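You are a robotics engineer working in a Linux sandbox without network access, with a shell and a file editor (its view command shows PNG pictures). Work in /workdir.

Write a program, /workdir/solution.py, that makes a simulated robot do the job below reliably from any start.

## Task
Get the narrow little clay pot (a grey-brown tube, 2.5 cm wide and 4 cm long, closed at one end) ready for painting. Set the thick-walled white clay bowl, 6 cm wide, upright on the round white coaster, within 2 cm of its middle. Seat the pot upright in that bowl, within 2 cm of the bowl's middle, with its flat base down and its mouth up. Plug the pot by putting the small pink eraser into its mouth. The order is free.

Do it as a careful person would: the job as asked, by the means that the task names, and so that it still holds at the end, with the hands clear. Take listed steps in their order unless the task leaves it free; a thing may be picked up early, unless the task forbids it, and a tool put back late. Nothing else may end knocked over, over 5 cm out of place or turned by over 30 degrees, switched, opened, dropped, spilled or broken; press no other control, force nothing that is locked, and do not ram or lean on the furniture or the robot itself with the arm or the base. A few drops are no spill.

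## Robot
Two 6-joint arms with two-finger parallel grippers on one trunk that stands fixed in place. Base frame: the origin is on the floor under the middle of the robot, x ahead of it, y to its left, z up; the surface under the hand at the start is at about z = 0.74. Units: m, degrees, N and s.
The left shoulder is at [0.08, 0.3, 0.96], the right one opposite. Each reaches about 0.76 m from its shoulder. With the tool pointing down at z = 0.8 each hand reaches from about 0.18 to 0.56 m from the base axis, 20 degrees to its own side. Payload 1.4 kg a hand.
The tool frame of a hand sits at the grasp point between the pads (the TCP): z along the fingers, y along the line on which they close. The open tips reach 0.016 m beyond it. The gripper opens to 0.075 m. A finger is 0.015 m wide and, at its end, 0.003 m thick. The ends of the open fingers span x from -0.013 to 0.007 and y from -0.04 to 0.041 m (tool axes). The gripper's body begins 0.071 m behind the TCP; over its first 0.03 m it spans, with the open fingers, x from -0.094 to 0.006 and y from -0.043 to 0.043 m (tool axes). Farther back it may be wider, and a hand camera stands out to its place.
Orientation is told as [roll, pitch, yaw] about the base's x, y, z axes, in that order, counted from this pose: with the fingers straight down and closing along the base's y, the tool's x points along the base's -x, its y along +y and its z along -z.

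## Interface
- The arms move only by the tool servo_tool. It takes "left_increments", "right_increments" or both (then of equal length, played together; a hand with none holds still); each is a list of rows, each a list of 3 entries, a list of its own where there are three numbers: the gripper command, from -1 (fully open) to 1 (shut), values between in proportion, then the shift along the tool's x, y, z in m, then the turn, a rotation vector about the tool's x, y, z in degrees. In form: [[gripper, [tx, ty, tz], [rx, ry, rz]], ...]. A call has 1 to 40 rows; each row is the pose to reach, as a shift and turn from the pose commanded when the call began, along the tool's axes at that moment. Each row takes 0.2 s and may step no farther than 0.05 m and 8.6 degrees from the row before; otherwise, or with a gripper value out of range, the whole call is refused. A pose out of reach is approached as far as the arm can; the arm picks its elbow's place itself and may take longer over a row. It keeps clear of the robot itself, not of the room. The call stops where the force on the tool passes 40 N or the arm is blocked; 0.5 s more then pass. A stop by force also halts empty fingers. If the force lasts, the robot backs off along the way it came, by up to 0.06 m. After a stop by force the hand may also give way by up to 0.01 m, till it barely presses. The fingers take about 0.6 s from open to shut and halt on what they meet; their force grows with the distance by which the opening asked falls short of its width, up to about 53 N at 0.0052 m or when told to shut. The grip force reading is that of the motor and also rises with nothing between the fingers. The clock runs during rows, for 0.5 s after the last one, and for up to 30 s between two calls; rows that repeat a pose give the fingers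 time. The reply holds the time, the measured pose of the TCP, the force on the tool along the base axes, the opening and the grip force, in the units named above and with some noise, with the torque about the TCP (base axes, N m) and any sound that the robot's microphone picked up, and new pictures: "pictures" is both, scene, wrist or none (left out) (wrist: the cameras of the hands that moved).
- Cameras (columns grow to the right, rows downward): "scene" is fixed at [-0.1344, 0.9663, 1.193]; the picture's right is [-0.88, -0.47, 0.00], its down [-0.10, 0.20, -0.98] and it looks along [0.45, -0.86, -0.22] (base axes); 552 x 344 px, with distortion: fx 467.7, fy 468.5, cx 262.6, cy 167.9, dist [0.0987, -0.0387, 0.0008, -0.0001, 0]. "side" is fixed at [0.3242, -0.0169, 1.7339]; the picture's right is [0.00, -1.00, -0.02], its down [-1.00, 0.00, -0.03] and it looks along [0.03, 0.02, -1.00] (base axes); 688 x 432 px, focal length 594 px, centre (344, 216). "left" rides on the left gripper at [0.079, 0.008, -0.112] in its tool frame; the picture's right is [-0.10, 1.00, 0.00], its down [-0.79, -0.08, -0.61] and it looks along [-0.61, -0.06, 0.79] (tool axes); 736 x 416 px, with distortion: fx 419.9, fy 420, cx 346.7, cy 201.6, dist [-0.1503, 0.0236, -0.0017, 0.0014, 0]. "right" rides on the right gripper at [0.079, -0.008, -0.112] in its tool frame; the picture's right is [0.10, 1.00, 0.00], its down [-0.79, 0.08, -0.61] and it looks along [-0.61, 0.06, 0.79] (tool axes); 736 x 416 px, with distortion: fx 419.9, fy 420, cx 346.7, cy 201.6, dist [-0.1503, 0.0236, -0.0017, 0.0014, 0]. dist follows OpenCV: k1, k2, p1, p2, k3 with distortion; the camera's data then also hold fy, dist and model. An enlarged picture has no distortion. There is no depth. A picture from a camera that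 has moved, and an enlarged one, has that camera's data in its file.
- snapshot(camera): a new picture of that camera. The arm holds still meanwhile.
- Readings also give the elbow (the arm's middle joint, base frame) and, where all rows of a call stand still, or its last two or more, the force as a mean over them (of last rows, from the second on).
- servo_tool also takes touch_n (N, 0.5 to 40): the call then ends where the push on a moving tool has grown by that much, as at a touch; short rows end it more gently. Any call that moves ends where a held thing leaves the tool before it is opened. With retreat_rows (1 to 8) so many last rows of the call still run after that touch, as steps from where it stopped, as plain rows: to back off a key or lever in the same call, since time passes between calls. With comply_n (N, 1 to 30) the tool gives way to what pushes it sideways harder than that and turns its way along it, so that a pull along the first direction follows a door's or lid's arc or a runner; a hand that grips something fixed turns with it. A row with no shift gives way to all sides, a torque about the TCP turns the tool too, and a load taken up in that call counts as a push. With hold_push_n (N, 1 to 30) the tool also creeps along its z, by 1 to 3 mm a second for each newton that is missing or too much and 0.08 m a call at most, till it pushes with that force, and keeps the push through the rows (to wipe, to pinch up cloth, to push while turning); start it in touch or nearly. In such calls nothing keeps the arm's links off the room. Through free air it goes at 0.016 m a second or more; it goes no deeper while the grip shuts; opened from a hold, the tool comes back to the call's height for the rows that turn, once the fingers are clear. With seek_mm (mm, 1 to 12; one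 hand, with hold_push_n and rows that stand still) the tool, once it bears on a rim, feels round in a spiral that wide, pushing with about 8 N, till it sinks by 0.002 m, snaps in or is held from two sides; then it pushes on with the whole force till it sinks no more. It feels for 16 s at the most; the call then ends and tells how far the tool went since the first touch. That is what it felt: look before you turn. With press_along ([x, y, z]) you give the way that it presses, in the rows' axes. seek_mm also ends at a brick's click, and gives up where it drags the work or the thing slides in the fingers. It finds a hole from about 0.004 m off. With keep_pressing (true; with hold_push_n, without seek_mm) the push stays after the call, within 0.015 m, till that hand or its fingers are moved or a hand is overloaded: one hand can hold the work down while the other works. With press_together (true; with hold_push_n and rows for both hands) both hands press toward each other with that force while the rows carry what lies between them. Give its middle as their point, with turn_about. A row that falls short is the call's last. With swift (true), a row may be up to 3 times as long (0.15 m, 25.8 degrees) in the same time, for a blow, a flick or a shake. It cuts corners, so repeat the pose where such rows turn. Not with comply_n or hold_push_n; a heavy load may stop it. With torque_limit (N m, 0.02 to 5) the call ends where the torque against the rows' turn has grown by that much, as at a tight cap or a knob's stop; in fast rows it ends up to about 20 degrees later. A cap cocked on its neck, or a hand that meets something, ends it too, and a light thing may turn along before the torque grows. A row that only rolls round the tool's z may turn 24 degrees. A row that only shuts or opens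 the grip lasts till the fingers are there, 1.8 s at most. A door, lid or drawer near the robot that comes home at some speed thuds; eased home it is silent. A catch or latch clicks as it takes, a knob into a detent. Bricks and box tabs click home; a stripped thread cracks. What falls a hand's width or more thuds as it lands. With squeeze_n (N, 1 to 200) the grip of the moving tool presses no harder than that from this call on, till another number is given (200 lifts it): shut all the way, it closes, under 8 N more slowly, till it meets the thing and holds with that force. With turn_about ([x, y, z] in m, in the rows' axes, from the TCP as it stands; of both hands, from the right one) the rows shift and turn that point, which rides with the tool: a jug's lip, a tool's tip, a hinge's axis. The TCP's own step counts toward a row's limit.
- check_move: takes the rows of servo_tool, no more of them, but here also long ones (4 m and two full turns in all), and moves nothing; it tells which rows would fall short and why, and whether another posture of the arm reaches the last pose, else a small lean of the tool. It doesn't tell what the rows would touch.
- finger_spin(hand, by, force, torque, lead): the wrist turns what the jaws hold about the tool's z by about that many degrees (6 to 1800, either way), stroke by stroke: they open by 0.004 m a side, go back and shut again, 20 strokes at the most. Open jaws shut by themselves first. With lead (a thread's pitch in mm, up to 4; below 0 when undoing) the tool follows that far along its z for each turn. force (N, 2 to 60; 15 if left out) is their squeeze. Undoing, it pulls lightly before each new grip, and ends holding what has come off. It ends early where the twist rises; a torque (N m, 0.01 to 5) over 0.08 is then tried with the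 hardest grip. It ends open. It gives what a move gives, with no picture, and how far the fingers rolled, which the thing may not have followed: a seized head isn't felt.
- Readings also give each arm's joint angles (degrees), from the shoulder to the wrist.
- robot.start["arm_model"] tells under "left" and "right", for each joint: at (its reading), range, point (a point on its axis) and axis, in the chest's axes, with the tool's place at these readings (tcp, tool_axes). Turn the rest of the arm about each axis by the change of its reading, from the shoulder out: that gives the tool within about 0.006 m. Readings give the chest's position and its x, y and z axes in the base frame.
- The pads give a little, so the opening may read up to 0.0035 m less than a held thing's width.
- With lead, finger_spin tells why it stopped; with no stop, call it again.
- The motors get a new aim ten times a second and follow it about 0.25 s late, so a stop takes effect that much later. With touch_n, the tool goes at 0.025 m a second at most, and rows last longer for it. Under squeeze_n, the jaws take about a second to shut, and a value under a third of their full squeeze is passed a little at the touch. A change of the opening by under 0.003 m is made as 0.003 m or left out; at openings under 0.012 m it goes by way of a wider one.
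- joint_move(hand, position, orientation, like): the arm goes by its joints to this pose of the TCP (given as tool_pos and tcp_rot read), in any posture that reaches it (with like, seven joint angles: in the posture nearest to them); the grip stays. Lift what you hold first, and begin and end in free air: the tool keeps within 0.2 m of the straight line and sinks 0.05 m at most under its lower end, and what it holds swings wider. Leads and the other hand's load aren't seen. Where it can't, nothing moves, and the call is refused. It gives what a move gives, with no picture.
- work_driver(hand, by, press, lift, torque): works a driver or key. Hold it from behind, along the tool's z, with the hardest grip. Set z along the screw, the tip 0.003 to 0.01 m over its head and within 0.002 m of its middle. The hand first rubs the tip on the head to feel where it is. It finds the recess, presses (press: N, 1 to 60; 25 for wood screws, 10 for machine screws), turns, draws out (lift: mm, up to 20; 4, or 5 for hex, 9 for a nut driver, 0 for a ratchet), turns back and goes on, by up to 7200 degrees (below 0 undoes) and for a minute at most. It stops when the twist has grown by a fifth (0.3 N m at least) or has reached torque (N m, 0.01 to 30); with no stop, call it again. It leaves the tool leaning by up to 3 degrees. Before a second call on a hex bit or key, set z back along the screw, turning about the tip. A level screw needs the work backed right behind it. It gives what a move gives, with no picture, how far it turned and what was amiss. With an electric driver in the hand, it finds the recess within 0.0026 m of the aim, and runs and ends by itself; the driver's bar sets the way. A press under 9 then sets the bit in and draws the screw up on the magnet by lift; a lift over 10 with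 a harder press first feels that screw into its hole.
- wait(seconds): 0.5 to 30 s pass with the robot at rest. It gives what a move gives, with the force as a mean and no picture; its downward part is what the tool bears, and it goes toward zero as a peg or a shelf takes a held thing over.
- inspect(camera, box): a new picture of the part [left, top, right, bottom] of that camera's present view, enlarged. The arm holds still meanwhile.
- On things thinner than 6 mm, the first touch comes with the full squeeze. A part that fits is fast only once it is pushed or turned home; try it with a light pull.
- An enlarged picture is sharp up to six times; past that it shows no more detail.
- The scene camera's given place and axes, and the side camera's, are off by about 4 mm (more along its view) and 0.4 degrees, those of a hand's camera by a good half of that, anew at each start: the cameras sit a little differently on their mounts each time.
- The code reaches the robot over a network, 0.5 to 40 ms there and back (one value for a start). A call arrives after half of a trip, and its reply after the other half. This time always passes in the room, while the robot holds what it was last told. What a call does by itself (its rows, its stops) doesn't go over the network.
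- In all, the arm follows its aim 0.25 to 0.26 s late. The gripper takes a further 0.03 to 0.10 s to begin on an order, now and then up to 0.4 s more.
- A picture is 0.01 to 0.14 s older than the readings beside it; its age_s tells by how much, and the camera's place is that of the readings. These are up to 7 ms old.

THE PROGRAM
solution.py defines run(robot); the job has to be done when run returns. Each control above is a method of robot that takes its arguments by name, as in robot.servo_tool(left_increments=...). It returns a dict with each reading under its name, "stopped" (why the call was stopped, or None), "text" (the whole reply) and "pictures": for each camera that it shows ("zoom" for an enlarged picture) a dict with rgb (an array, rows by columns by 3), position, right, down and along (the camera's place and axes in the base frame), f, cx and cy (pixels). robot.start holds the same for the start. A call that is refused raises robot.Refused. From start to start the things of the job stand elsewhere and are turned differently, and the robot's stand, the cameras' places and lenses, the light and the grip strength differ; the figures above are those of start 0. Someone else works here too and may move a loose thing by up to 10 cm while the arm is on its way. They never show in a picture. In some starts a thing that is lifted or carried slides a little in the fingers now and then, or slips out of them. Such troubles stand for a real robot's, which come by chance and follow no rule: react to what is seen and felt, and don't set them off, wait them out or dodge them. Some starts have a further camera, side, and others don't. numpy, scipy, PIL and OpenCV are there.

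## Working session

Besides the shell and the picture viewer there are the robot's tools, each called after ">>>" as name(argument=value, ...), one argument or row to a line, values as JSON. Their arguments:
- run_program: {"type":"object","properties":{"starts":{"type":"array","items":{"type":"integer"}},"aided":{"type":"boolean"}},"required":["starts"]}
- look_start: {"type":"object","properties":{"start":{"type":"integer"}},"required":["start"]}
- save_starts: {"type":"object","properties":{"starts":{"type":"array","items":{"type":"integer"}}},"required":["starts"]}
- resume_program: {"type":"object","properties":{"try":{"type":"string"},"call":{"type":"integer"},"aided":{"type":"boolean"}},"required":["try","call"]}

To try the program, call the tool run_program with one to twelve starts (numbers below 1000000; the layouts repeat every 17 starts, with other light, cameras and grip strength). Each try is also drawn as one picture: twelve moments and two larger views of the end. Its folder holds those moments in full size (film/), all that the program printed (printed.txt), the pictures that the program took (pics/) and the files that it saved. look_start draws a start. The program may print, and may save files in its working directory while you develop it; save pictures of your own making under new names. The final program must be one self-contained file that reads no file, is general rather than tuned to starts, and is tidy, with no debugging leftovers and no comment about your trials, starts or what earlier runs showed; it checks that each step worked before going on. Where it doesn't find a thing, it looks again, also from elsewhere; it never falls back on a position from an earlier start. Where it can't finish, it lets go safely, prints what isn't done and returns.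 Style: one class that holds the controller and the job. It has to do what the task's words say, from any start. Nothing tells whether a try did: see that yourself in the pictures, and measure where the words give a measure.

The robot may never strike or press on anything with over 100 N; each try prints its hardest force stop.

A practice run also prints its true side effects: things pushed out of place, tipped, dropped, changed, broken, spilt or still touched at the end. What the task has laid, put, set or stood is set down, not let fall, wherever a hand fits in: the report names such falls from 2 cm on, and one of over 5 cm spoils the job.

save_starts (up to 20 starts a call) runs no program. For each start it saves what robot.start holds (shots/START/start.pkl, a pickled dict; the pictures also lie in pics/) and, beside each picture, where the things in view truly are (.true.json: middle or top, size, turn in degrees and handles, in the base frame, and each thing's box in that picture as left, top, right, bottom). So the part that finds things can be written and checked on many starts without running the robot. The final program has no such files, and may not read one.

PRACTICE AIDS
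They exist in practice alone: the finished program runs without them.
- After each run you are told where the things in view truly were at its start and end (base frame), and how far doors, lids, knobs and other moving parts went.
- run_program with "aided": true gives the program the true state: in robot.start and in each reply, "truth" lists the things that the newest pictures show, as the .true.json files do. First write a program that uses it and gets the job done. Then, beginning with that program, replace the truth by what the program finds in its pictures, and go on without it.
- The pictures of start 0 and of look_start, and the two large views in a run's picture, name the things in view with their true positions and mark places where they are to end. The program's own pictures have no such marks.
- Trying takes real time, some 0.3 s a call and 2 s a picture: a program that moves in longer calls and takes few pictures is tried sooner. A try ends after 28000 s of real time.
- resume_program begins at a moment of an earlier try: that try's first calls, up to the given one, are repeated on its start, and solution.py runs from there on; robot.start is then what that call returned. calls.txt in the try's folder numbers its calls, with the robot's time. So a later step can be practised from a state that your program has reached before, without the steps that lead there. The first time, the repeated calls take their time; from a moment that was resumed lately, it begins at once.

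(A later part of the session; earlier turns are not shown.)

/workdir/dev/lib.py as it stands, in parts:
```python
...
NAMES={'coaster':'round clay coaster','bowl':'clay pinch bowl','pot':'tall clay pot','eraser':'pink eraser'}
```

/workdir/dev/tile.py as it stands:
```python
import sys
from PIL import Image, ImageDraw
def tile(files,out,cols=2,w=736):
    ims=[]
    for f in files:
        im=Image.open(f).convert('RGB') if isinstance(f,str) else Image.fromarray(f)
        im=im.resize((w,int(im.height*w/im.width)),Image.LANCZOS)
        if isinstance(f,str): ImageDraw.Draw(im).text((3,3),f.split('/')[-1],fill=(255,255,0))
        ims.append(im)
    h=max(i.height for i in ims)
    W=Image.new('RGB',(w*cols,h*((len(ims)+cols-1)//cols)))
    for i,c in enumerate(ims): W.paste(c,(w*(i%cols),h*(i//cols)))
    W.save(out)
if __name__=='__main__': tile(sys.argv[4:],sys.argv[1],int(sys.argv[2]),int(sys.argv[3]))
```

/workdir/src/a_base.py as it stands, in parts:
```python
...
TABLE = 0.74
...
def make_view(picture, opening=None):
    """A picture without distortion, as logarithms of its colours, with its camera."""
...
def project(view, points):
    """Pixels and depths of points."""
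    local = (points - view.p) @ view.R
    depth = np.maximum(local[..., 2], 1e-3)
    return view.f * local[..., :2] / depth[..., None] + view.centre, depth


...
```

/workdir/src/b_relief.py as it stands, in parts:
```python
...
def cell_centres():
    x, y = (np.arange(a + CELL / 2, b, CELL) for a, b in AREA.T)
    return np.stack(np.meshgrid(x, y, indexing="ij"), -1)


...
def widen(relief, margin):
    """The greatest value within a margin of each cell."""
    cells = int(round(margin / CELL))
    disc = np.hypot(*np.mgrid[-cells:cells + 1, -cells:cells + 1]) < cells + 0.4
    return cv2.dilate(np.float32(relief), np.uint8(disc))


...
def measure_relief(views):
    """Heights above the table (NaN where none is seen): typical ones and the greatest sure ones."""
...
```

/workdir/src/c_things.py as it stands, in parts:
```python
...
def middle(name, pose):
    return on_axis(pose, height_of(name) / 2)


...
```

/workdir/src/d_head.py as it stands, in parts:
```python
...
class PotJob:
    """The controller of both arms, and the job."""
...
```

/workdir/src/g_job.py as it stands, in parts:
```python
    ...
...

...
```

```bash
        points = np.vstack([p + hand_points(self.opening(other))[0] @ R.T,
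                            np.linspace(joints[2], joints[3], 20)])
        block = np.zeros(self.clutter.shape)
        np.maximum.at(block, cell_index(points), points[:, 2] - TABLE + 0.1)
        return np.maximum(self.relief(*without), widen(block, 0.016))

    def travel(self, hand, p, R):
        """Bring a hand to a true pose: up, across and down, as low as clears all on the way."""
        clear = clearance(self.obstacles(hand))
        points, margins = hand_points(self.opening(hand))
        if self.held is not None and self.held.hand == hand:
            load = hull_points(self.held.name, self.held.grip)
            points, margins = np.vstack([points, load]), np.r_[margins, np.zeros(len(load))]
        start, axes = self.tool(hand)
        best = None
        for height in np.arange(min(start[2], p[2]), max(start[2], p[2], 0.99) + 0.01, 0.01):
            first, last = (np.r_[place[:2], max(place[2], height)] for place in (start, p))
            places, turns = self.as_true(hand, *self.way(hand, self.as_read(hand, first, axes),
                                                         self.as_read(hand, last, R)))
            gap = (clear(places[:, None] + points @ np.swapaxes(turns, 1, 2)) - margins).min()
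            if best is None or gap > best[0] + 0.002:
                best = gap, first, last
            if gap > 0.0155:
                break
        _, first, last = best
        step = 0.03 if self.held is None or self.held.hand != hand else 0.02
        legs = [(first, axes)] * int(first[2] > start[2]) + [(last, R)] + [(p, R)] * int(last[2] > p[2])
        return all(self.glide({hand: leg}, step) for leg in legs)

    def park(self, hand):
        goal = np.array([0.33, 0.34 if hand == "left" else -0.34, 0.98])
        if np.linalg.norm(self.tool(hand)[0] - goal) > 0.03:
            self.travel(hand, goal, DOWN)

    # ------------------------------------------------------------ planning

    def room(self, hand, p, R):
        """Degrees to the nearest joint limit at true poses."""
        room = inverse(self.arms[hand], p, R)[1]
        near = room > -8
        room[near] = inverse(self.arms[hand], *self.as_read(hand, p[near], R[near]))[1]
        return room

    def rate(self, hand, name, p, R, clear):
        """How well the hand can take or leave a thing at these poses: 1 with ease, under 0 not."""
        score = np.full(p.shape[:-1], -1.0)
        good = (R[..., 2, 2] < -0.3) & (np.abs(R[..., 2, 1]) < 0.3)
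        score[good] = np.minimum(self.room(hand, p[good], R[good]),
                                 self.room(hand, p[good] + HOVER * UP, R[good]) + 2) / 10
        good = score > 0
        points, margins = hand_points(gaping(name))
        tips = hand_points(2 * radius_of(name) + 0.004)[0]
        tips = tips[tips[:, 2] > 0.005]
        points, margins = np.vstack([points, tips]), np.r_[margins, np.zeros(len(tips))]
        gaps = (clear(p[good][:, None] + points @ np.swapaxes(R[good], 1, 2)) - margins).min(1)
        score[good] = (np.minimum(np.minimum(score[good], 1.5), gaps / 0.008).clip(-1, 1)
                       + 0.05 * np.minimum(score[good], 2) + 4 * gaps - 0.2
                       - 0.4 * np.abs(R[good][:, 2, 1]) - 0.3 * (1 + R[good][:, 2, 2]))
        return score

    def plan(self, name, goal):
        """The first carry of the best way to bring a thing to its goal, by way of the table if need be."""
        grips, start = nominal_grips(name), self.things[name]
        clear = clearance(self.relief(name))

        def ratings(pose):
            return np.array([self.rate(hand, name, *tool_poses(grips, pose), clear).max(-1) for hand in HANDS])

        taking, ending = ratings(start), ratings(goal)
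        ending[:, 1:] = -1
        value = np.minimum(taking, ending) if is_upright(start, 45) else taking - 9
        options = [(value.max(), value, goal)]
        if value.max() < 0.6:
            axes = [UP] + [turn(UP, a)[:, 0] for a in np.radians(np.arange(0, 360, 30))
                           if not is_upright(start)]
            others = [pose.p for other, pose in self.things.items() if other != name] + [goal.p]
            spots = [(spot, cost) for spot, cost in self.spots
                     if min(apart(spot, place[:2]) for place in others) > 0.085]
            stops = [resting(name, spot, axis) for spot, _ in spots for axis in axes]
            costs = np.repeat([0.2 + 0.1 * cost for _, cost in spots], len(axes))[:, None, None, None]
            upright = np.array([is_upright(stop) for stop in stops])[:, None, None, None]
            again = np.array([ratings(stop) for stop in stops]).reshape((-1,) + taking.shape)
            tilted = [np.roll(again, steps, -1) - 0.12 * abs(steps) for steps in range(-2, 3)]
            leaving = np.where(upright & (name in LONG), np.max(tilted, axis=0), again)
            onward = np.where(upright, np.minimum(again, ending), -9)
            for carries in range(1, 4):
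                arriving = np.minimum(leaving, onward.max((1, 2, 3), keepdims=True)) - costs / 2
                options += [(value.max() - 0.15 * carries, value, stop)
                            for value, stop in zip(np.minimum(taking, arriving), stops)]
                onward = np.minimum(again, arriving.max(0, initial=-9))
        _, value, place = max(options, key=lambda option: option[0])
        hand, *which = np.unravel_index((value + 0.02 * taking).argmax(), value.shape)
        grip = make_pose(grips.p[tuple(which)], grips.axis[tuple(which)])
        p, R = tool_poses(grip, start)
        score = self.rate(HANDS[hand], name, p, R, clear)
        if value.max() < -0.35:
            return None
        return Record(name=name, hand=HANDS[hand], grip=grip, R=R[score.argmax()], place=place,
                      final=place is goal, value=value.max())

    def outlook(self, hand, target, beside=None):
        """A pose from which a hand's camera sees a place well, and across another line of sight."""
        shoulder = self.arms[hand].points[0]
        bearing = np.degrees(np.arctan2(*(target - shoulder)[1::-1]))
        yaw, pitch, distance = (a.ravel() for a in np.meshgrid(
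            np.arange(-70, 71, 10), np.arange(-10, 46, 5), np.arange(0.19, 0.45, 0.025)))
        R = tool_axes(bearing + yaw, pitch)
        eyes = target - distance[:, None] * (R @ SIGHT)
        p = eyes - R @ CAMERA
        good = self.room(hand, p, R) > 4
        p, R, eyes, distance = p[good], R[good], eyes[good], distance[good]
        points, margins = hand_points(self.opening(hand))
        gaps = (clearance(self.obstacles(hand))(p[:, None] + points @ np.swapaxes(R, 1, 2)) - margins).min(1)
        marks = target + box_corners((-0.008, -0.008, -0.004), (0.008, 0.008, 0.004))
        parts = [faces(corners) for corners in self.hand_corners(self.other(hand))]
        seen = (over_relief(eyes[:, None], marks, self.clutter)
                & ~blocked(parts, eyes[:, None], marks, 0.0)).mean(1)
        sight = unit(target - eyes)
        score = 2 * seen - 1.5 * distance - 9 * (gaps < 0.017)
        if beside is None:
            score -= sight[:, 2]
        else:
            across = np.abs(np.cross(unit(sight * [1, 1, 0]), unit(beside * [1, 1, 0]))[:, 2])
            score += np.minimum(across, 0.85) - 2 * np.abs(sight[:, 2] + 0.5)
        if not len(score) or score.max() < -4:
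            return None
        return p[score.argmax()], R[score.argmax()]
E
cat > src/g_job.py <<'E'

    # ------------------------------------------------------------ carrying

    def pick(self, plan):
        """Take a thing as planned and lift it; False if it has gone or is not held."""
        name, hand, grip, R = plan.name, plan.hand, plan.grip, plan.R

        def grasp_pose():
            pose = self.things[name]
            axes = turn_onto(R @ grip.axis, pose.axis) @ R
            return pose.p - axes @ grip.p, axes

        self.park(self.other(hand))
        self.set_fingers(hand, gaping(name))
        p, R = grasp_pose()
        if not self.travel(hand, p + HOVER * UP, R):
            return False
        rise = HOVER
        for _ in range(8):
            view = self.look(hand, middle(name, self.things[name]))
            spread = loose(0.002, 0.0005 if view.matched else 0.0015, 0.7, 4)
            if not self.refit(name, [view], spread):
                return False
            p, R = grasp_pose()
            miss = p + rise * UP - self.tool(hand)[0]
            if rise == 0 and np.abs(miss).max() < 0.0015:
                break
            if apart(miss, 0) < 0.003:
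                rise = 0.018 if rise == HOVER else 0
            if not self.glide({hand: (p + rise * UP, R)}, 0.008):
                return False
        if rise > 0:
            return False
        grip = in_tool(self.things[name], *self.tool(hand))
        self.set_fingers(hand, 0, squeeze_n=SQUEEZE)
        if abs(self.opening(hand) - 2 * radius_of(name) + 0.002) > 0.006:
            return False
        centre = middle(name, grip) * [1, 0, 1]
        axis = unit(grip.axis * [1, 0, 1])
        self.held = Record(name=name, hand=hand, width=self.opening(hand), source=self.things.pop(name),
                           grip=make_pose(centre - axis * height_of(name) / 2, axis))
        return self.raise_hand(hand, 0.02)

    def measure_held(self, own, observer=None):
        """The true pose of the held thing, which may have slid in the fingers; None if unseen."""
        name, hand = self.held.name, self.held.hand
        p, R = self.tool(hand)
        sliding = block_diag(R, R) @ np.diag([0.002, 0.0007, 0.002, 0.02, 0.09, 0.02])
        views = [own] + [observer] * (observer is not None and own.matched > 0)
        fit = fit_thing(name, self.held_pose(), views, sliding, self.relief())
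        if fit.share < FOUND[name]:
            return None
        self.held.grip = in_tool(fit.pose, p, R)
        if observer is not None and not own.matched:
            seen = fit_thing(name, fit.pose, [observer], loose(0.003, 0.003, 1.5), self.relief())
            if seen.share > FOUND[name] and seen.count > 15:
                return seen.pose
        return fit.pose

    def leaving_pose(self, place, may_tilt):
        """The best pose of the tool for having the held thing at a place."""
        name, hand, grip = self.held.name, self.held.hand, self.held.grip
        tilts = np.radians([0, -5, 5, -10, 10, -14, 14] if may_tilt else [0])
        grips = Record(p=grip.p + 0 * tilts[:, None], axis=turn([0, 1, 0], tilts) @ grip.axis)
        p, R = tool_poses(grips, place)
        score = self.rate(hand, name, p, R, clearance(self.relief())) - 1.4 * np.abs(tilts)[:, None]
        score += 0.01 * np.einsum("...ij,ij->...", R, self.tool(hand)[1])
        best = np.unravel_index(score.argmax(), score.shape)
        return p[best], R[best]

    def put(self, place, support=None):
        """Set the held thing down at a place on the table, or at its seat on a support."""
        name, hand = self.held.name, self.held.hand
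        watcher = self.other(hand)
        if self.measure_held(self.look(hand, middle(name, self.held_pose()))) is None:
            return False
        p, R = self.leaving_pose(place, support is None and name in LONG and is_upright(place))
        above = 0.022 + (ENTRY[support] if support else 0)
        if not self.travel(hand, p + above * UP, R):
            return False
        target = place.p + (above - 0.015) * UP
        outlook = self.outlook(watcher, target, R @ SIGHT)
        if outlook is not None:
            self.travel(watcher, *outlook)
        gap, near = above, 0.004 + (ENTRY[support] if support else 0)
        for _ in range(9):
            own, observer = self.look(hand, target), self.look(watcher, target)
            pose = self.measure_held(own, observer)
            if pose is None:
                return False
            if support is not None:
                views = [own] * (own.matched > 0) + [observer]
                if not self.refit(support, views, loose(0.002, 0.0007, 2 if support == "pot" else 0.3)):
                    return False
                place = self.seat(support)
            p, R = self.tool(hand)
            turning = turn_onto(pose.axis, place.axis) if support else np.eye(3)
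            low = pose.p[2] - hull_points(name, make_pose(pose.p, turning @ pose.axis))[:, 2].min()
            base = place.p if support else np.r_[place.p[:2], TABLE + low]
            aimed = apart(pose.p, base + (pose.p - base)[2] * place.axis * bool(support))
            if aimed < AIM[support] and gap == near and pose.p[2] - base[2] < near + 0.003:
                break
            if aimed < 0.004 or not support:
                gap = near
            way_in = place.axis if support else UP
            if not self.glide({hand: (base + gap * way_in + turning @ (p - pose.p), turning @ R)}, 0.006):
                return False
        else:
            return False
        way_in = place.axis if support else UP
        self.glide({hand: (p + base - pose.p - 0.0015 * way_in, R)}, 0.003, rests=2)
        self.things[name] = make_pose(base, place.axis if support or is_upright(place) else pose.axis)
        self.let_go()
        views = [self.look(eye, middle(name, self.things[name])) for eye in HANDS]
        return self.refit(name, views, loose(0.002, 0.002, 3, 5))

    def let_go(self):
        name, hand = self.held.name, self.held.hand
        self.held = None
        self.set_fingers(hand, gaping(name))
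        self.raise_hand(hand, HOVER)

    # ------------------------------------------------------------ the job

    def seat(self, support):
        """The pose in which the next thing belongs on a support."""
        pose = self.things[support]
        if support == "pot":
            return make_pose(on_axis(pose, height_of("pot") - ENTRY["pot"]), pose.axis)
        return make_pose(on_axis(pose, floor_of(support)))

    def is_seated(self, name):
        pose, seat = self.things[name], self.seat(SUPPORTS[name])
        return apart(pose.p, seat.p) < 0.012 and is_upright(pose, 12)

    def next_carry(self):
        if not is_upright(self.things["pot"], 45):
            return self.plan("pot", make_pose(self.seat("coaster").p + floor_of("bowl") * UP))
        for name, support in SUPPORTS.items():
            if not self.is_seated(name):
                return self.plan(name, self.seat(support))

    def run(self):
        surveyed = False
        for _ in range(10):
            if not surveyed:
                self.survey(TOUR)
            if len(self.things) < 4:
                print("missing")
                break
            plan = self.next_carry()
            if plan is None:
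                break
            surveyed = self.pick(plan) and self.put(plan.place, SUPPORTS[plan.name] if plan.final else None)
            if not surveyed:
                print("failed")
                if self.held is not None:
                    self.let_go()
                break
        for hand in HANDS:
            self.park(hand)


def run(robot):
    PotJob(robot).run()
E
python - <<'E'
s=open('/workdir/src/a_base.py').read()
s=s.replace("from scipy.linalg","from scipy.interpolate import interp1d\nfrom scipy.linalg").replace("import Rotation\n","import Rotation, Slerp\n")
s=s.replace('''

# ---------------------------------------------------------------- geometry''','''CAMERA = np.array([0.079, 0.0, -0.112])
SIGHT = np.array([-0.44, 0.0, 0.898])  # the line of sight that passes clear of the finger tips
PAD_MIDDLE = -0.002

SUPPORTS = {"bowl": "coaster", "pot": "bowl", "eraser": "pot"}
ENTRY = {"coaster": 0.001, "bowl": 0.015, "pot": 0.009}  # how far a thing sinks into its support
AIM = {None: 0.01, "coaster": 0.003, "bowl": 0.002, "pot": 0.0008}
FOUND = {"coaster": 0.35, "bowl": 0.35, "pot": 0.4, "eraser": 0.5}  # least share of edges seen
# Where the pads take a thing: (height on its axis, depth along the fingers). The first is for seating it.
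GRASPS = {"bowl": [(0.013, 0.009)],
          "pot": [(0.029, 0.009), (0.029, 0.013), (0.020, 0.009), (0.020, 0.013), (0.011, 0.009)],
          "eraser": [(0.018, 0.009), (0.017, 0.012), (0.011, 0.012)]}
LEANS = np.radians(np.arange(-135, 136, 5))
SPINS = np.radians(np.arange(0, 360, 10))
HOVER = 0.045
SQUEEZE = 12

# Poses of the left hand, and mirrored of the right one, for a survey: x, y, z, yaw, pitch.
TOUR = [(0.43, 0.29, 0.99, 0, 7), (0.34, 0.30, 0.98, 0, 0), (0.34, 0.225, 0.98, -8, 0),
        (0.35, 0.15, 0.98, -20, 0), (0.43, 0.14, 0.99, -20, 7), (0.43, 0.215, 0.99, -10, 7),
        (0.515, 0.135, 1.0, -15, 24), (0.52, 0.205, 1.0, -8, 21), (0.52, 0.275, 1.0, 0, 20)]
SURVEY_PASSES = [(0.002, 0.06), (0.002, 0.016), (0.001, 0.004)]
CLOSE_PASSES = [(0.002, 0.024), (0.0012, 0.008), (0.0007, 0.003)]


# ---------------------------------------------------------------- geometry''')
open('/workdir/src/a_base.py','w').write(s)
s=open('/workdir/src/d_head.py').read()
s=s.replace('''def nominal_grips''','''def gaping(name):
    """The opening with which the fingers go round a thing."""
    return min(2 * radius_of(name) + 0.015, FULL_OPENING)


def nominal_grips''')
open('/workdir/src/d_head.py','w').write(s)
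s=open('/workdir/src/e_see.py').read()
s=s.replace('''    def tool(self, hand):
        """The true place and axes of the tool, at the fingers."""
        p, R = read_tool(self.reading, hand)
        error = self.error_at(hand, self.joints(hand))
        R = turn_by(error[3:]) @ R
        return p + error[:3] + R @ self.seats[hand], R

    def tool_in(self, view):
        """The true place and axes of the tool when the view was taken."""
        error = reading_error(view)[0]
        R = turn_by(error[3:]) @ view.tool[1]
        return view.tool[0] + error[:3] + R @ self.seats[view.hand], R

    def as_read(self, hand, p, R):
        """What the readings will say when the tool truly has this pose."""
        q, _ = inverse(self.arms[hand], p, R)
        error = self.error_at(hand, q)
        return p - error[..., :3] - R @ self.seats[hand], turn_by(-error[..., 3:]) @ R
''','''    def error_of(self, hand, p, R):
        return self.error_at(hand, inverse(self.arms[hand], p, R)[0])

    def as_true(self, hand, p, R):
        """The true pose of the fingers when the tool is read at this pose."""
        error = self.error_of(hand, p, R)
        R = turn_by(error[..., 3:]) @ R
        return p + error[..., :3] + R @ self.seats[hand], R

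    def as_read(self, hand, p, R):
        """What the readings will say when the fingers truly have this pose."""
        read = p, R
        for _ in range(3 if p.ndim == 1 else 1):
            error = self.error_of(hand, *read)
            read = p - error[..., :3] - R @ self.seats[hand], turn_by(-error[..., 3:]) @ R
        return read

    def tool(self, hand):
        return self.as_true(hand, *read_tool(self.reading, hand))
''')
s=s.replace('''        return np.radians(self.reading[hand + "_joint angles"])[self.arms[hand].real]''','''        return inverse(self.arms[hand], *read_tool(self.reading, hand))[0]''')
open('/workdir/src/e_see.py','w').write(s)
E
cat > dev/lib.py <<'E'
import sys,pickle,time,glob,os
os.chdir('/workdir'); sys.path.insert(0,'/workdir/dev')
exec(compile(''.join(open(f).read() for f in sorted(glob.glob('src/[a-z]_*.py'))),'/workdir/dev/all.py','exec'))
open('dev/all.py','w').write(''.join(open(f).read() for f in sorted(glob.glob('src/[a-z]_*.py'))))
from tile import tile
np.set_printoptions(precision=2,suppress=True,linewidth=200)
def show(G):
    im=cv2.applyColorMap(np.clip(np.nan_to_num(G)/.05*200+30,0,255).astype(np.uint8),cv2.COLORMAP_TURBO); im[np.isnan(G)]=0
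    return np.ascontiguousarray(im[::-1,::-1,::-1])
NAMES={'coaster':'round clay coaster','bowl':'clay pinch bowl','pot':'tall clay pot','eraser':'pink eraser'}
E
cat > dev/t.py <<'E'
from lib import *
ims=[]
for run in ['005_start3','005_start11','005_start14','005_start15','005_start4','005_start10']:
    L=pickle.load(open(f'runs/{run}/log.pkl','rb')); S=[(r,s) for t,r,s in L if t=='survey']
    J=PotJob(Record(start=L[0][1])); it=iter(S)
    def glide(*a,**k): J.cur,J.reading=next(it)
    J.glide=glide; J.travel=lambda *a:0; J.robot.snapshot=lambda camera:{'pictures':J.cur['pictures']}
    t0=time.time(); J.survey(TOUR); t1=time.time()
    J.reading=L[0][1]
    im=show(J.relief())
    for sp,c in J.spots:
        i,j=cell_index(sp); cv2.putText(im,'%.1f'%c,(im.shape[1]-j-10,im.shape[0]-i+4),0,.35,(255,255,255))
    ims.append(im)
    print(run,'%.1fs'%(t1-t0),list(J.things))
    del J.glide,J.travel,J.robot,J.cur; pickle.dump(vars(J),open(f'runs/{run}/job.pkl','wb'))
tile(ims,'view/a.png',3,630)
E
python dev/t.py
```

```text
005_start3 24.1s ['bowl', 'coaster', 'pot', 'eraser']
005_start11 22.5s ['bowl', 'coaster', 'pot', 'eraser']
005_start14 22.4s ['bowl', 'coaster', 'pot', 'eraser']
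005_start15 22.1s ['bowl', 'coaster', 'pot', 'eraser']
005_start4 22.3s ['bowl', 'coaster', 'pot', 'eraser']
005_start10 21.0s ['bowl', 'coaster', 'pot', 'eraser']
```

View /workdir/view/a.png

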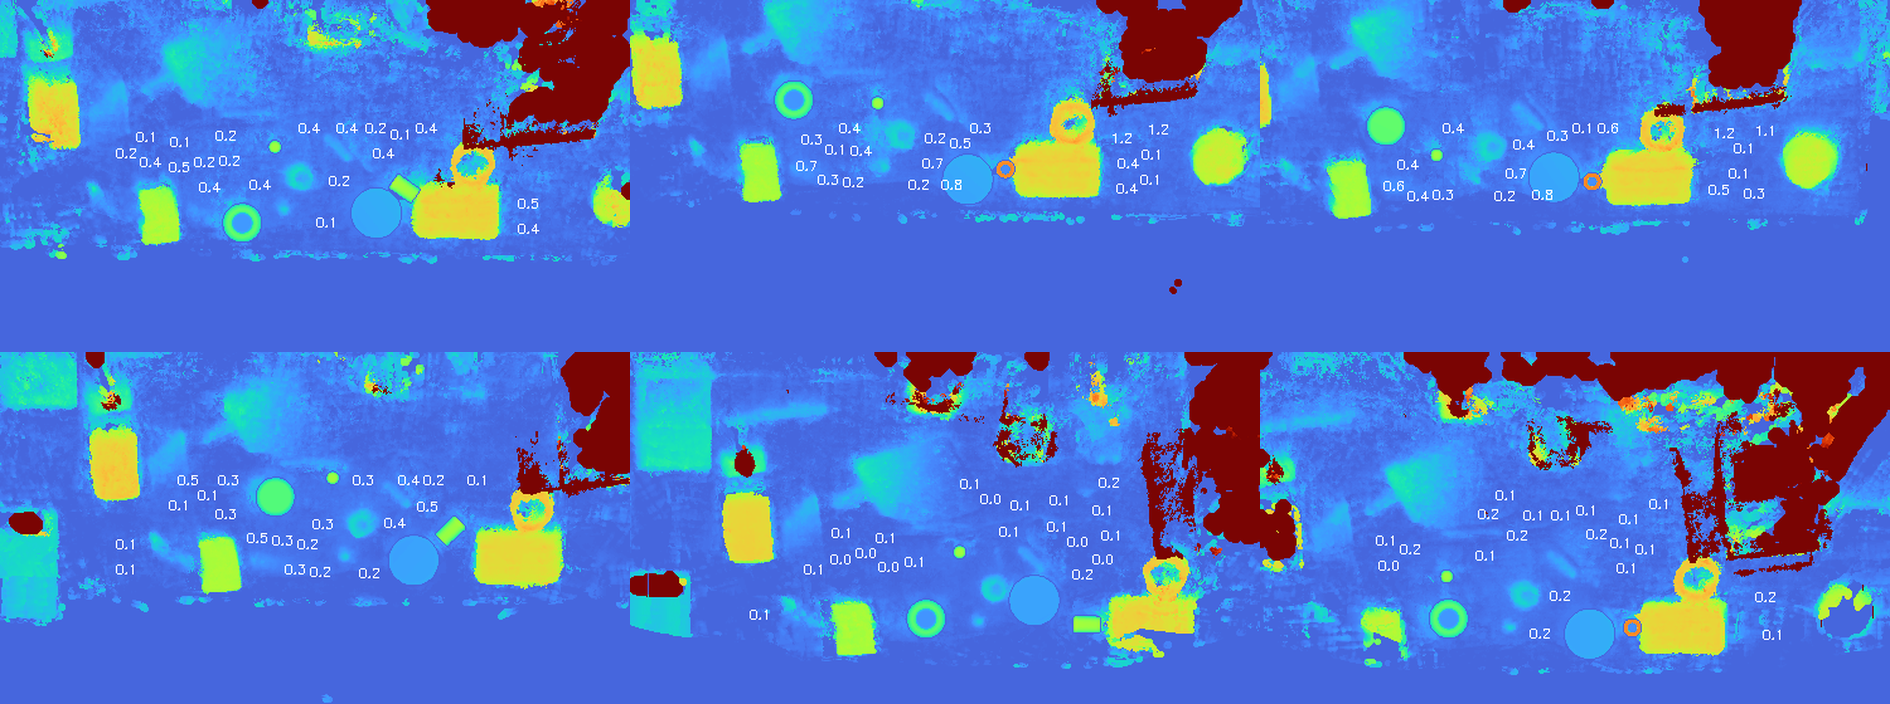

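```bash
cd /workdir && cat > dev/tplan.py <<'E'
from lib import *
def load(run):
    J=PotJob(Record(start=pickle.load(open(f'runs/{run}/log.pkl','rb'))[0][1])); J.__dict__.update(pickle.load(open(f'runs/{run}/job.pkl','rb'))); return J
def desc(R):
    return 'z%s x%s'%(R[:,2],R[:,0])
for run in sys.argv[1:] or ['005_start3','005_start11','005_start14','005_start15','005_start4','005_start10']:
    J=load(run); print(run,{k:(middle(k,v),v.axis) if k=='pot' else v.p for k,v in J.things.items()})
    for k in range(8):
        t0=time.time(); pl=J.next_carry()
        if pl is None: print('   end',time.time()-t0); break
        lean=np.degrees(np.arctan2(-pl.grip.axis[0],-pl.grip.axis[2]))
        print('  ',pl.name,pl.hand,'lean %.0f'%lean,'grip',pl.grip.p*1e3,desc(pl.R),'->',middle(pl.name,pl.place),pl.place.axis,pl.final,'v %.2f t %.1f'%(pl.value,time.time()-t0))
        J.things[pl.name]=pl.place
E
python dev/tplan.py
```

```text
005_start3 {'bowl': array([0.49, 0.14, 0.74]), 'coaster': array([ 0.5 , -0.08,  0.74]), 'pot': (array([ 0.54, -0.12,  0.75]), array([0.57, 0.82, 0.02])), 'eraser': array([0.61, 0.08, 0.74])}
   end 6.4369072914123535
005_start11 {'bowl': array([0.68, 0.26, 0.74]), 'coaster': array([ 0.55, -0.02,  0.74]), 'pot': (array([ 0.57, -0.08,  0.76]), array([0., 0., 1.])), 'eraser': array([0.68, 0.13, 0.74])}
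   bowl left lean 40 grip [ 6.36  0.   18.96] z[ 0.63  0.12 -0.77] x[-0.76 -0.13 -0.64] -> [ 0.55 -0.02  0.76] [0. 0. 1.] True v 0.11 t 0.5
   pot right lean -20 grip [-11.92   0.    36.25] z[ 0.29 -0.17 -0.94] x[ 0.81 -0.47  0.34] -> [ 0.55 -0.02  0.77] [0. 0. 1.] True v -0.01 t 1.2
   eraser left lean 50 grip [11.79  0.   20.57] z[ 0.73 -0.26 -0.64] x[-0.6   0.22 -0.77] -> [0.56 0.21 0.75] [0. 0. 1.] False v -0.07 t 1.0
   eraser left lean -45 grip [-14.73   0.    21.73] z[ 0.35  0.61 -0.71] x[0.35 0.61 0.71] -> [ 0.55 -0.02  0.79] [0. 0. 1.] True v 0.05 t 1.0
   end 8.058547973632812e-05
005_start14 {'bowl': array([0.64, 0.32, 0.76]), 'coaster': array([0.56, 0.05, 0.74]), 'pot': (array([ 0.55, -0.01,  0.76]), array([-0.,  0.,  1.])), 'eraser': array([0.59, 0.24, 0.74])}
   bowl left lean 135 grip [ 7.19  0.   -0.19] z[ 0.25  0.66 -0.71] x[0.24 0.67 0.71] -> [ 0.64 -0.03  0.77] [1. 0. 0.] False v -0.29 t 3.1
   bowl right lean 130 grip [7.96 0.   0.64] z[ 0.64 -0.   -0.77] x[-0.77 -0.   -0.64] -> [ 0.57 -0.24  0.77] [-0. -1.  0.] False v -0.15 t 3.1
   bowl right lean 45 grip [ 7.19  0.   18.19] z[ 0.    0.71 -0.71] x[0.   0.71 0.71] -> [ 0.57 -0.24  0.75] [0. 0. 1.] False v -0.05 t 3.2
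   bowl right lean 35 grip [ 5.46  0.   19.65] z[ 0.57  0.   -0.82] x[-0.82  0.   -0.57] -> [0.56 0.05 0.76] [0. 0. 1.] True v 0.05 t 0.4
   pot left lean 40 grip [16.64  0.   31.22] z[ 0.11 -0.63 -0.76] x[-0.13  0.75 -0.64] -> [0.56 0.05 0.77] [0. 0. 1.] True v 0.31 t 0.8
   eraser left lean -40 grip [-13.57   0.    22.79] z[ 0.42  0.49 -0.77] x[0.49 0.59 0.64] -> [0.56 0.05 0.79] [0. 0. 1.] True v 0.06 t 1.0
   end 8.225440979003906e-05
005_start15 {'bowl': array([0.61, 0.08, 0.76]), 'coaster': array([ 0.51, -0.14,  0.74]), 'pot': (array([ 0.56, -0.2 ,  0.75]), array([ 0.7 , -0.72,  0.  ])), 'eraser': array([ 0.64, -0.01,  0.74])}
   pot right lean 115 grip [16.13  0.    4.55] z[ 0.18 -0.42 -0.89] x[-0.68  0.6  -0.42] -> [0.49 0.01 0.75] [-0.5   0.87  0.  ] False v 0.59 t 6.3
   pot left lean -45 grip [-22.51   0.    33.51] z[ 0.35 -0.61 -0.71] x[-0.35  0.61 -0.71] -> [0.49 0.01 0.76] [0. 0. 1.] False v 0.73 t 6.2
   bowl left lean 120 grip [9.26 0.   2.5 ] z[ 0.15 -0.85 -0.5 ] x[ 0.08 -0.5   0.86] -> [0.55 0.11 0.77] [-0.5  -0.87  0.  ] False v -0.09 t 4.8
   bowl right lean -35 grip [-9.46  0.   19.65] z[ 0.41  0.71 -0.57] x[-0.29 -0.5  -0.82] -> [ 0.64 -0.24  0.75] [0. 0. 1.] False v 0.14 t 4.8
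   bowl right lean -30 grip [-8.5   0.   20.26] z[ 0.32 -0.38 -0.87] x[ 0.56 -0.66  0.5 ] -> [ 0.51 -0.14  0.76] [0. 0. 1.] True v 0.29 t 0.6
   pot right lean -40 grip [-20.64   0.    31.22] z[ 0.56 -0.32 -0.77] x[ 0.66 -0.38  0.64] -> [ 0.51 -0.14  0.77] [0. 0. 1.] True v 0.76 t 0.3
   eraser left lean 50 grip [11.02  0.   22.93] z[ 0.72 -0.26 -0.64] x[-0.6   0.22 -0.77] -> [0.49 0.01 0.75] [0. 0. 1.] False v -0.00 t 1.3
   eraser right lean -40 grip [-13.57   0.    22.79] z[ 0.56 -0.32 -0.77] x[ 0.66 -0.38  0.64] -> [ 0.51 -0.14  0.79] [0. 0. 1.] True v 0.11 t 1.3
005_start4 {'bowl': array([0.42, 0.05, 0.74]), 'coaster': array([ 0.44, -0.12,  0.74]), 'pot': (array([ 0.41, -0.21,  0.75]), array([0.02, 1.  , 0.01])), 'eraser': array([ 0.52, -0.  ,  0.74])}
   pot right lean 55 grip [21.76  0.   29.63] z[ 0.13 -0.57 -0.81] x[-0.12 -0.82  0.55] -> [0.52 0.15 0.76] [0. 0. 1.] False v 0.58 t 10.5
   bowl right lean 5 grip [-0.87  0.   21.95] z[-0.07  0.04 -1.  ] x[ 0.86 -0.5  -0.08] -> [ 0.44 -0.12  0.76] [0. 0. 1.] True v 0.58 t 0.8
   pot left lean -35 grip [-18.63   0.    32.76] z[ 0.37  0.44 -0.82] x[0.53 0.63 0.57] -> [ 0.44 -0.12  0.77] [0. 0. 1.] True v 0.69 t 0.3
   eraser right lean -40 grip [-13.57   0.    22.79] z[ 0.56 -0.32 -0.76] x[ 0.66 -0.38  0.65] -> [ 0.44 -0.12  0.79] [0. 0. 1.] True v 0.11 t 1.7
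   end 8.988380432128906e-05
005_start10 {'bowl': array([0.42, 0.22, 0.74]), 'coaster': array([ 0.39, -0.  ,  0.74]), 'pot': (array([ 0.4 , -0.07,  0.76]), array([-0.01,  0.  ,  1.  ])), 'eraser': array([0.48, 0.22, 0.74])}
   bowl left lean -0 grip [-2.  0. 22.] z[ 0.01  0.01 -1.  ] x[-0.34 -0.94 -0.01] -> [ 0.39 -0.    0.76] [0. 0. 1.] True v 0.41 t 0.8
   pot right lean -5 grip [-4.53  0.   37.89] z[-0.01  0.08 -1.  ] x[-0.17  0.98  0.08] -> [ 0.39 -0.    0.77] [0. 0. 1.] True v 0.10 t 1.9
   eraser left lean 5 grip [-0.43  0.   26.93] z[ 0.1   0.01 -1.  ] x[-0.98 -0.17 -0.1 ] -> [ 0.39 -0.    0.79] [0. 0. 1.] True v 0.14 t 1.5
   end 8.273124694824219e-05
```

```bash
cd /workdir && cat > dev/t.py <<'E'
from lib import *
def load(run):
    J=PotJob(Record(start=pickle.load(open(f'runs/{run}/log.pkl','rb'))[0][1])); J.__dict__.update(pickle.load(open(f'runs/{run}/job.pkl','rb'))); return J
ims=[]
for run in ['005_start3','005_start15','005_start10']:
    J=load(run); st=J.robot.start
    c=cell_centres(); m=(J.clutter>.06)&(J.clutter!=.19); P=np.c_[c[m],J.clutter[m]+TABLE]
    off=np.array([t['centre'] for t in st['truth'] if t['name']==NAMES['coaster']][0])-middle('coaster',J.things['coaster'])
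    for cam in ('side','scene'):
        v=make_view(st['pictures'][cam]); im=cv2.resize(v.rgb,None,fx=3,fy=3)
        for q in project(v,P[::3]+off)[0]*3: cv2.circle(im,tuple(int(x) for x in q),1,(255,0,0),-1)
        q=(project(v,J.things['pot'].p+[.1,-.08,.06])[0]*3).astype(int); w=330 if cam=='side' else 250
        ims.append(np.pad(im,((w,w),(w,w),(0,0)))[q[1]:q[1]+2*w,q[0]:q[0]+2*w])
tile(ims[::2]+ims[1::2],'view/a.png',3,600)
E
python dev/t.py
```

```text
(no output)
```

View /workdir/view/a.png

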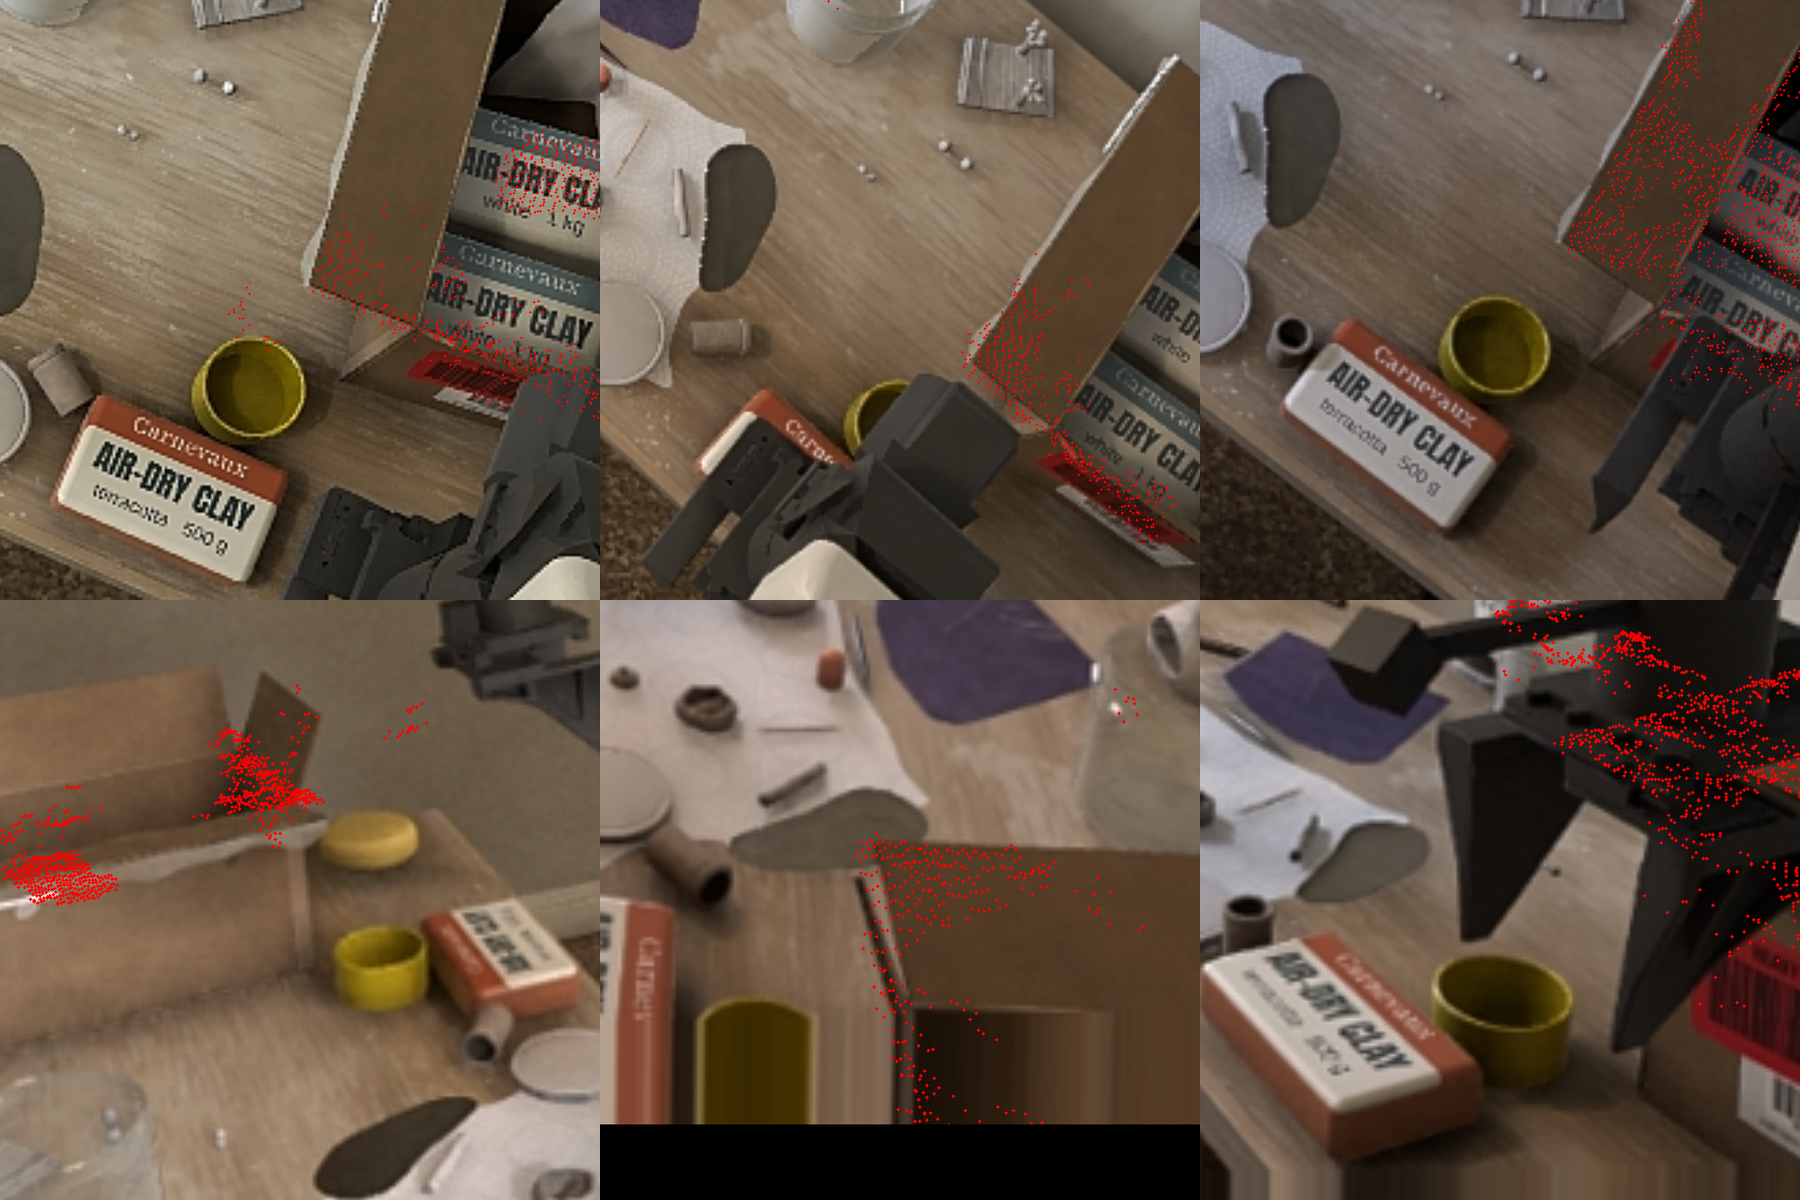

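```bash
cd /workdir && cat > dev/t.py <<'E'
from lib import *
import lib
def load(run):
    J=PotJob(Record(start=pickle.load(open(f'runs/{run}/log.pkl','rb'))[0][1])); J.__dict__.update(pickle.load(open(f'runs/{run}/job.pkl','rb'))); return J
for run in ['005_start3','005_start11','005_start14','005_start15','005_start4','005_start10']:
    J=load(run); typ,gr=measure_relief(J.views[:18]); tall=np.nan_to_num(gr)>.055
    lab,n=ndimage.label(widen(tall,.006)>0); print(run)
    for k in range(1,n+1):
        m=(lab==k)&tall
        if m.sum()>2: print('   ',m.sum(),cell_centres()[m].mean(0),'h',np.percentile(gr[m],[10,50,90]),'typ',np.percentile(typ[m],[10,50,90]))
E
python dev/t.py
```

```text
005_start3
    29 [ 0.56 -0.18] h [0.19 0.19 0.2 ] typ [0.   0.   0.19]
    1186 [ 0.62 -0.31] h [0.1  0.13 0.14] typ [0.   0.03 0.12]
    1051 [ 0.77 -0.36] h [0.06 0.07 0.08] typ [0.06 0.07 0.08]
    10 [0.75 0.45] h [0.06 0.06 0.06] typ [0.01 0.01 0.02]
005_start11
    6 [ 0.39 -0.35] h [0.2 0.2 0.2] typ [0.2 0.2 0.2]
    911 [ 0.69 -0.29] h [0.08 0.11 0.13] typ [-0.    0.01  0.07]
005_start14
    772 [ 0.67 -0.22] h [0.09 0.11 0.14] typ [0.   0.03 0.07]
005_start15
    1086 [ 0.64 -0.36] h [0.09 0.13 0.14] typ [0.   0.04 0.14]
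    67 [0.76 0.34] h [0.06 0.06 0.06] typ [0.02 0.02 0.04]
    37 [ 0.78 -0.08] h [0.06 0.06 0.07] typ [0.   0.01 0.03]
005_start4
    3549 [ 0.64 -0.38] h [0.06 0.13 0.14] typ [-0.    0.06  0.13]
    246 [0.66 0.34] h [0.06 0.07 0.07] typ [0.02 0.06 0.07]
    730 [ 0.7 -0.1] h [0.07 0.09 0.1 ] typ [0.   0.01 0.03]
    39 [ 0.73 -0.4 ] h [0.08 0.08 0.1 ] typ [0.08 0.08 0.1 ]
    279 [0.75 0.04] h [0.06 0.07 0.07] typ [-0.    0.03  0.06]
    4 [0.78 0.27] h [0.07 0.07 0.07] typ [0. 0. 0.]
005_start10
    5416 [ 0.61 -0.26] h [0.07 0.12 0.14] typ [0.   0.06 0.13]
    4 [0.58 0.16] h [0.18 0.18 0.19] typ [-0.  0.  0.]
    111 [0.65 0.49] h [0.06 0.07 0.07] typ [0.01 0.04 0.06]
    818 [0.7  0.03] h [0.07 0.09 0.1 ] typ [0.   0.01 0.08]
    56 [ 0.75 -0.31] h [0.06 0.08 0.09] typ [0.02 0.05 0.08]
    128 [0.75 0.21] h [0.07 0.1  0.1 ] typ [0.01 0.04 0.09]
    3 [0.74 0.29] h [0.08 0.09 0.09] typ [0. 0. 0.]
```

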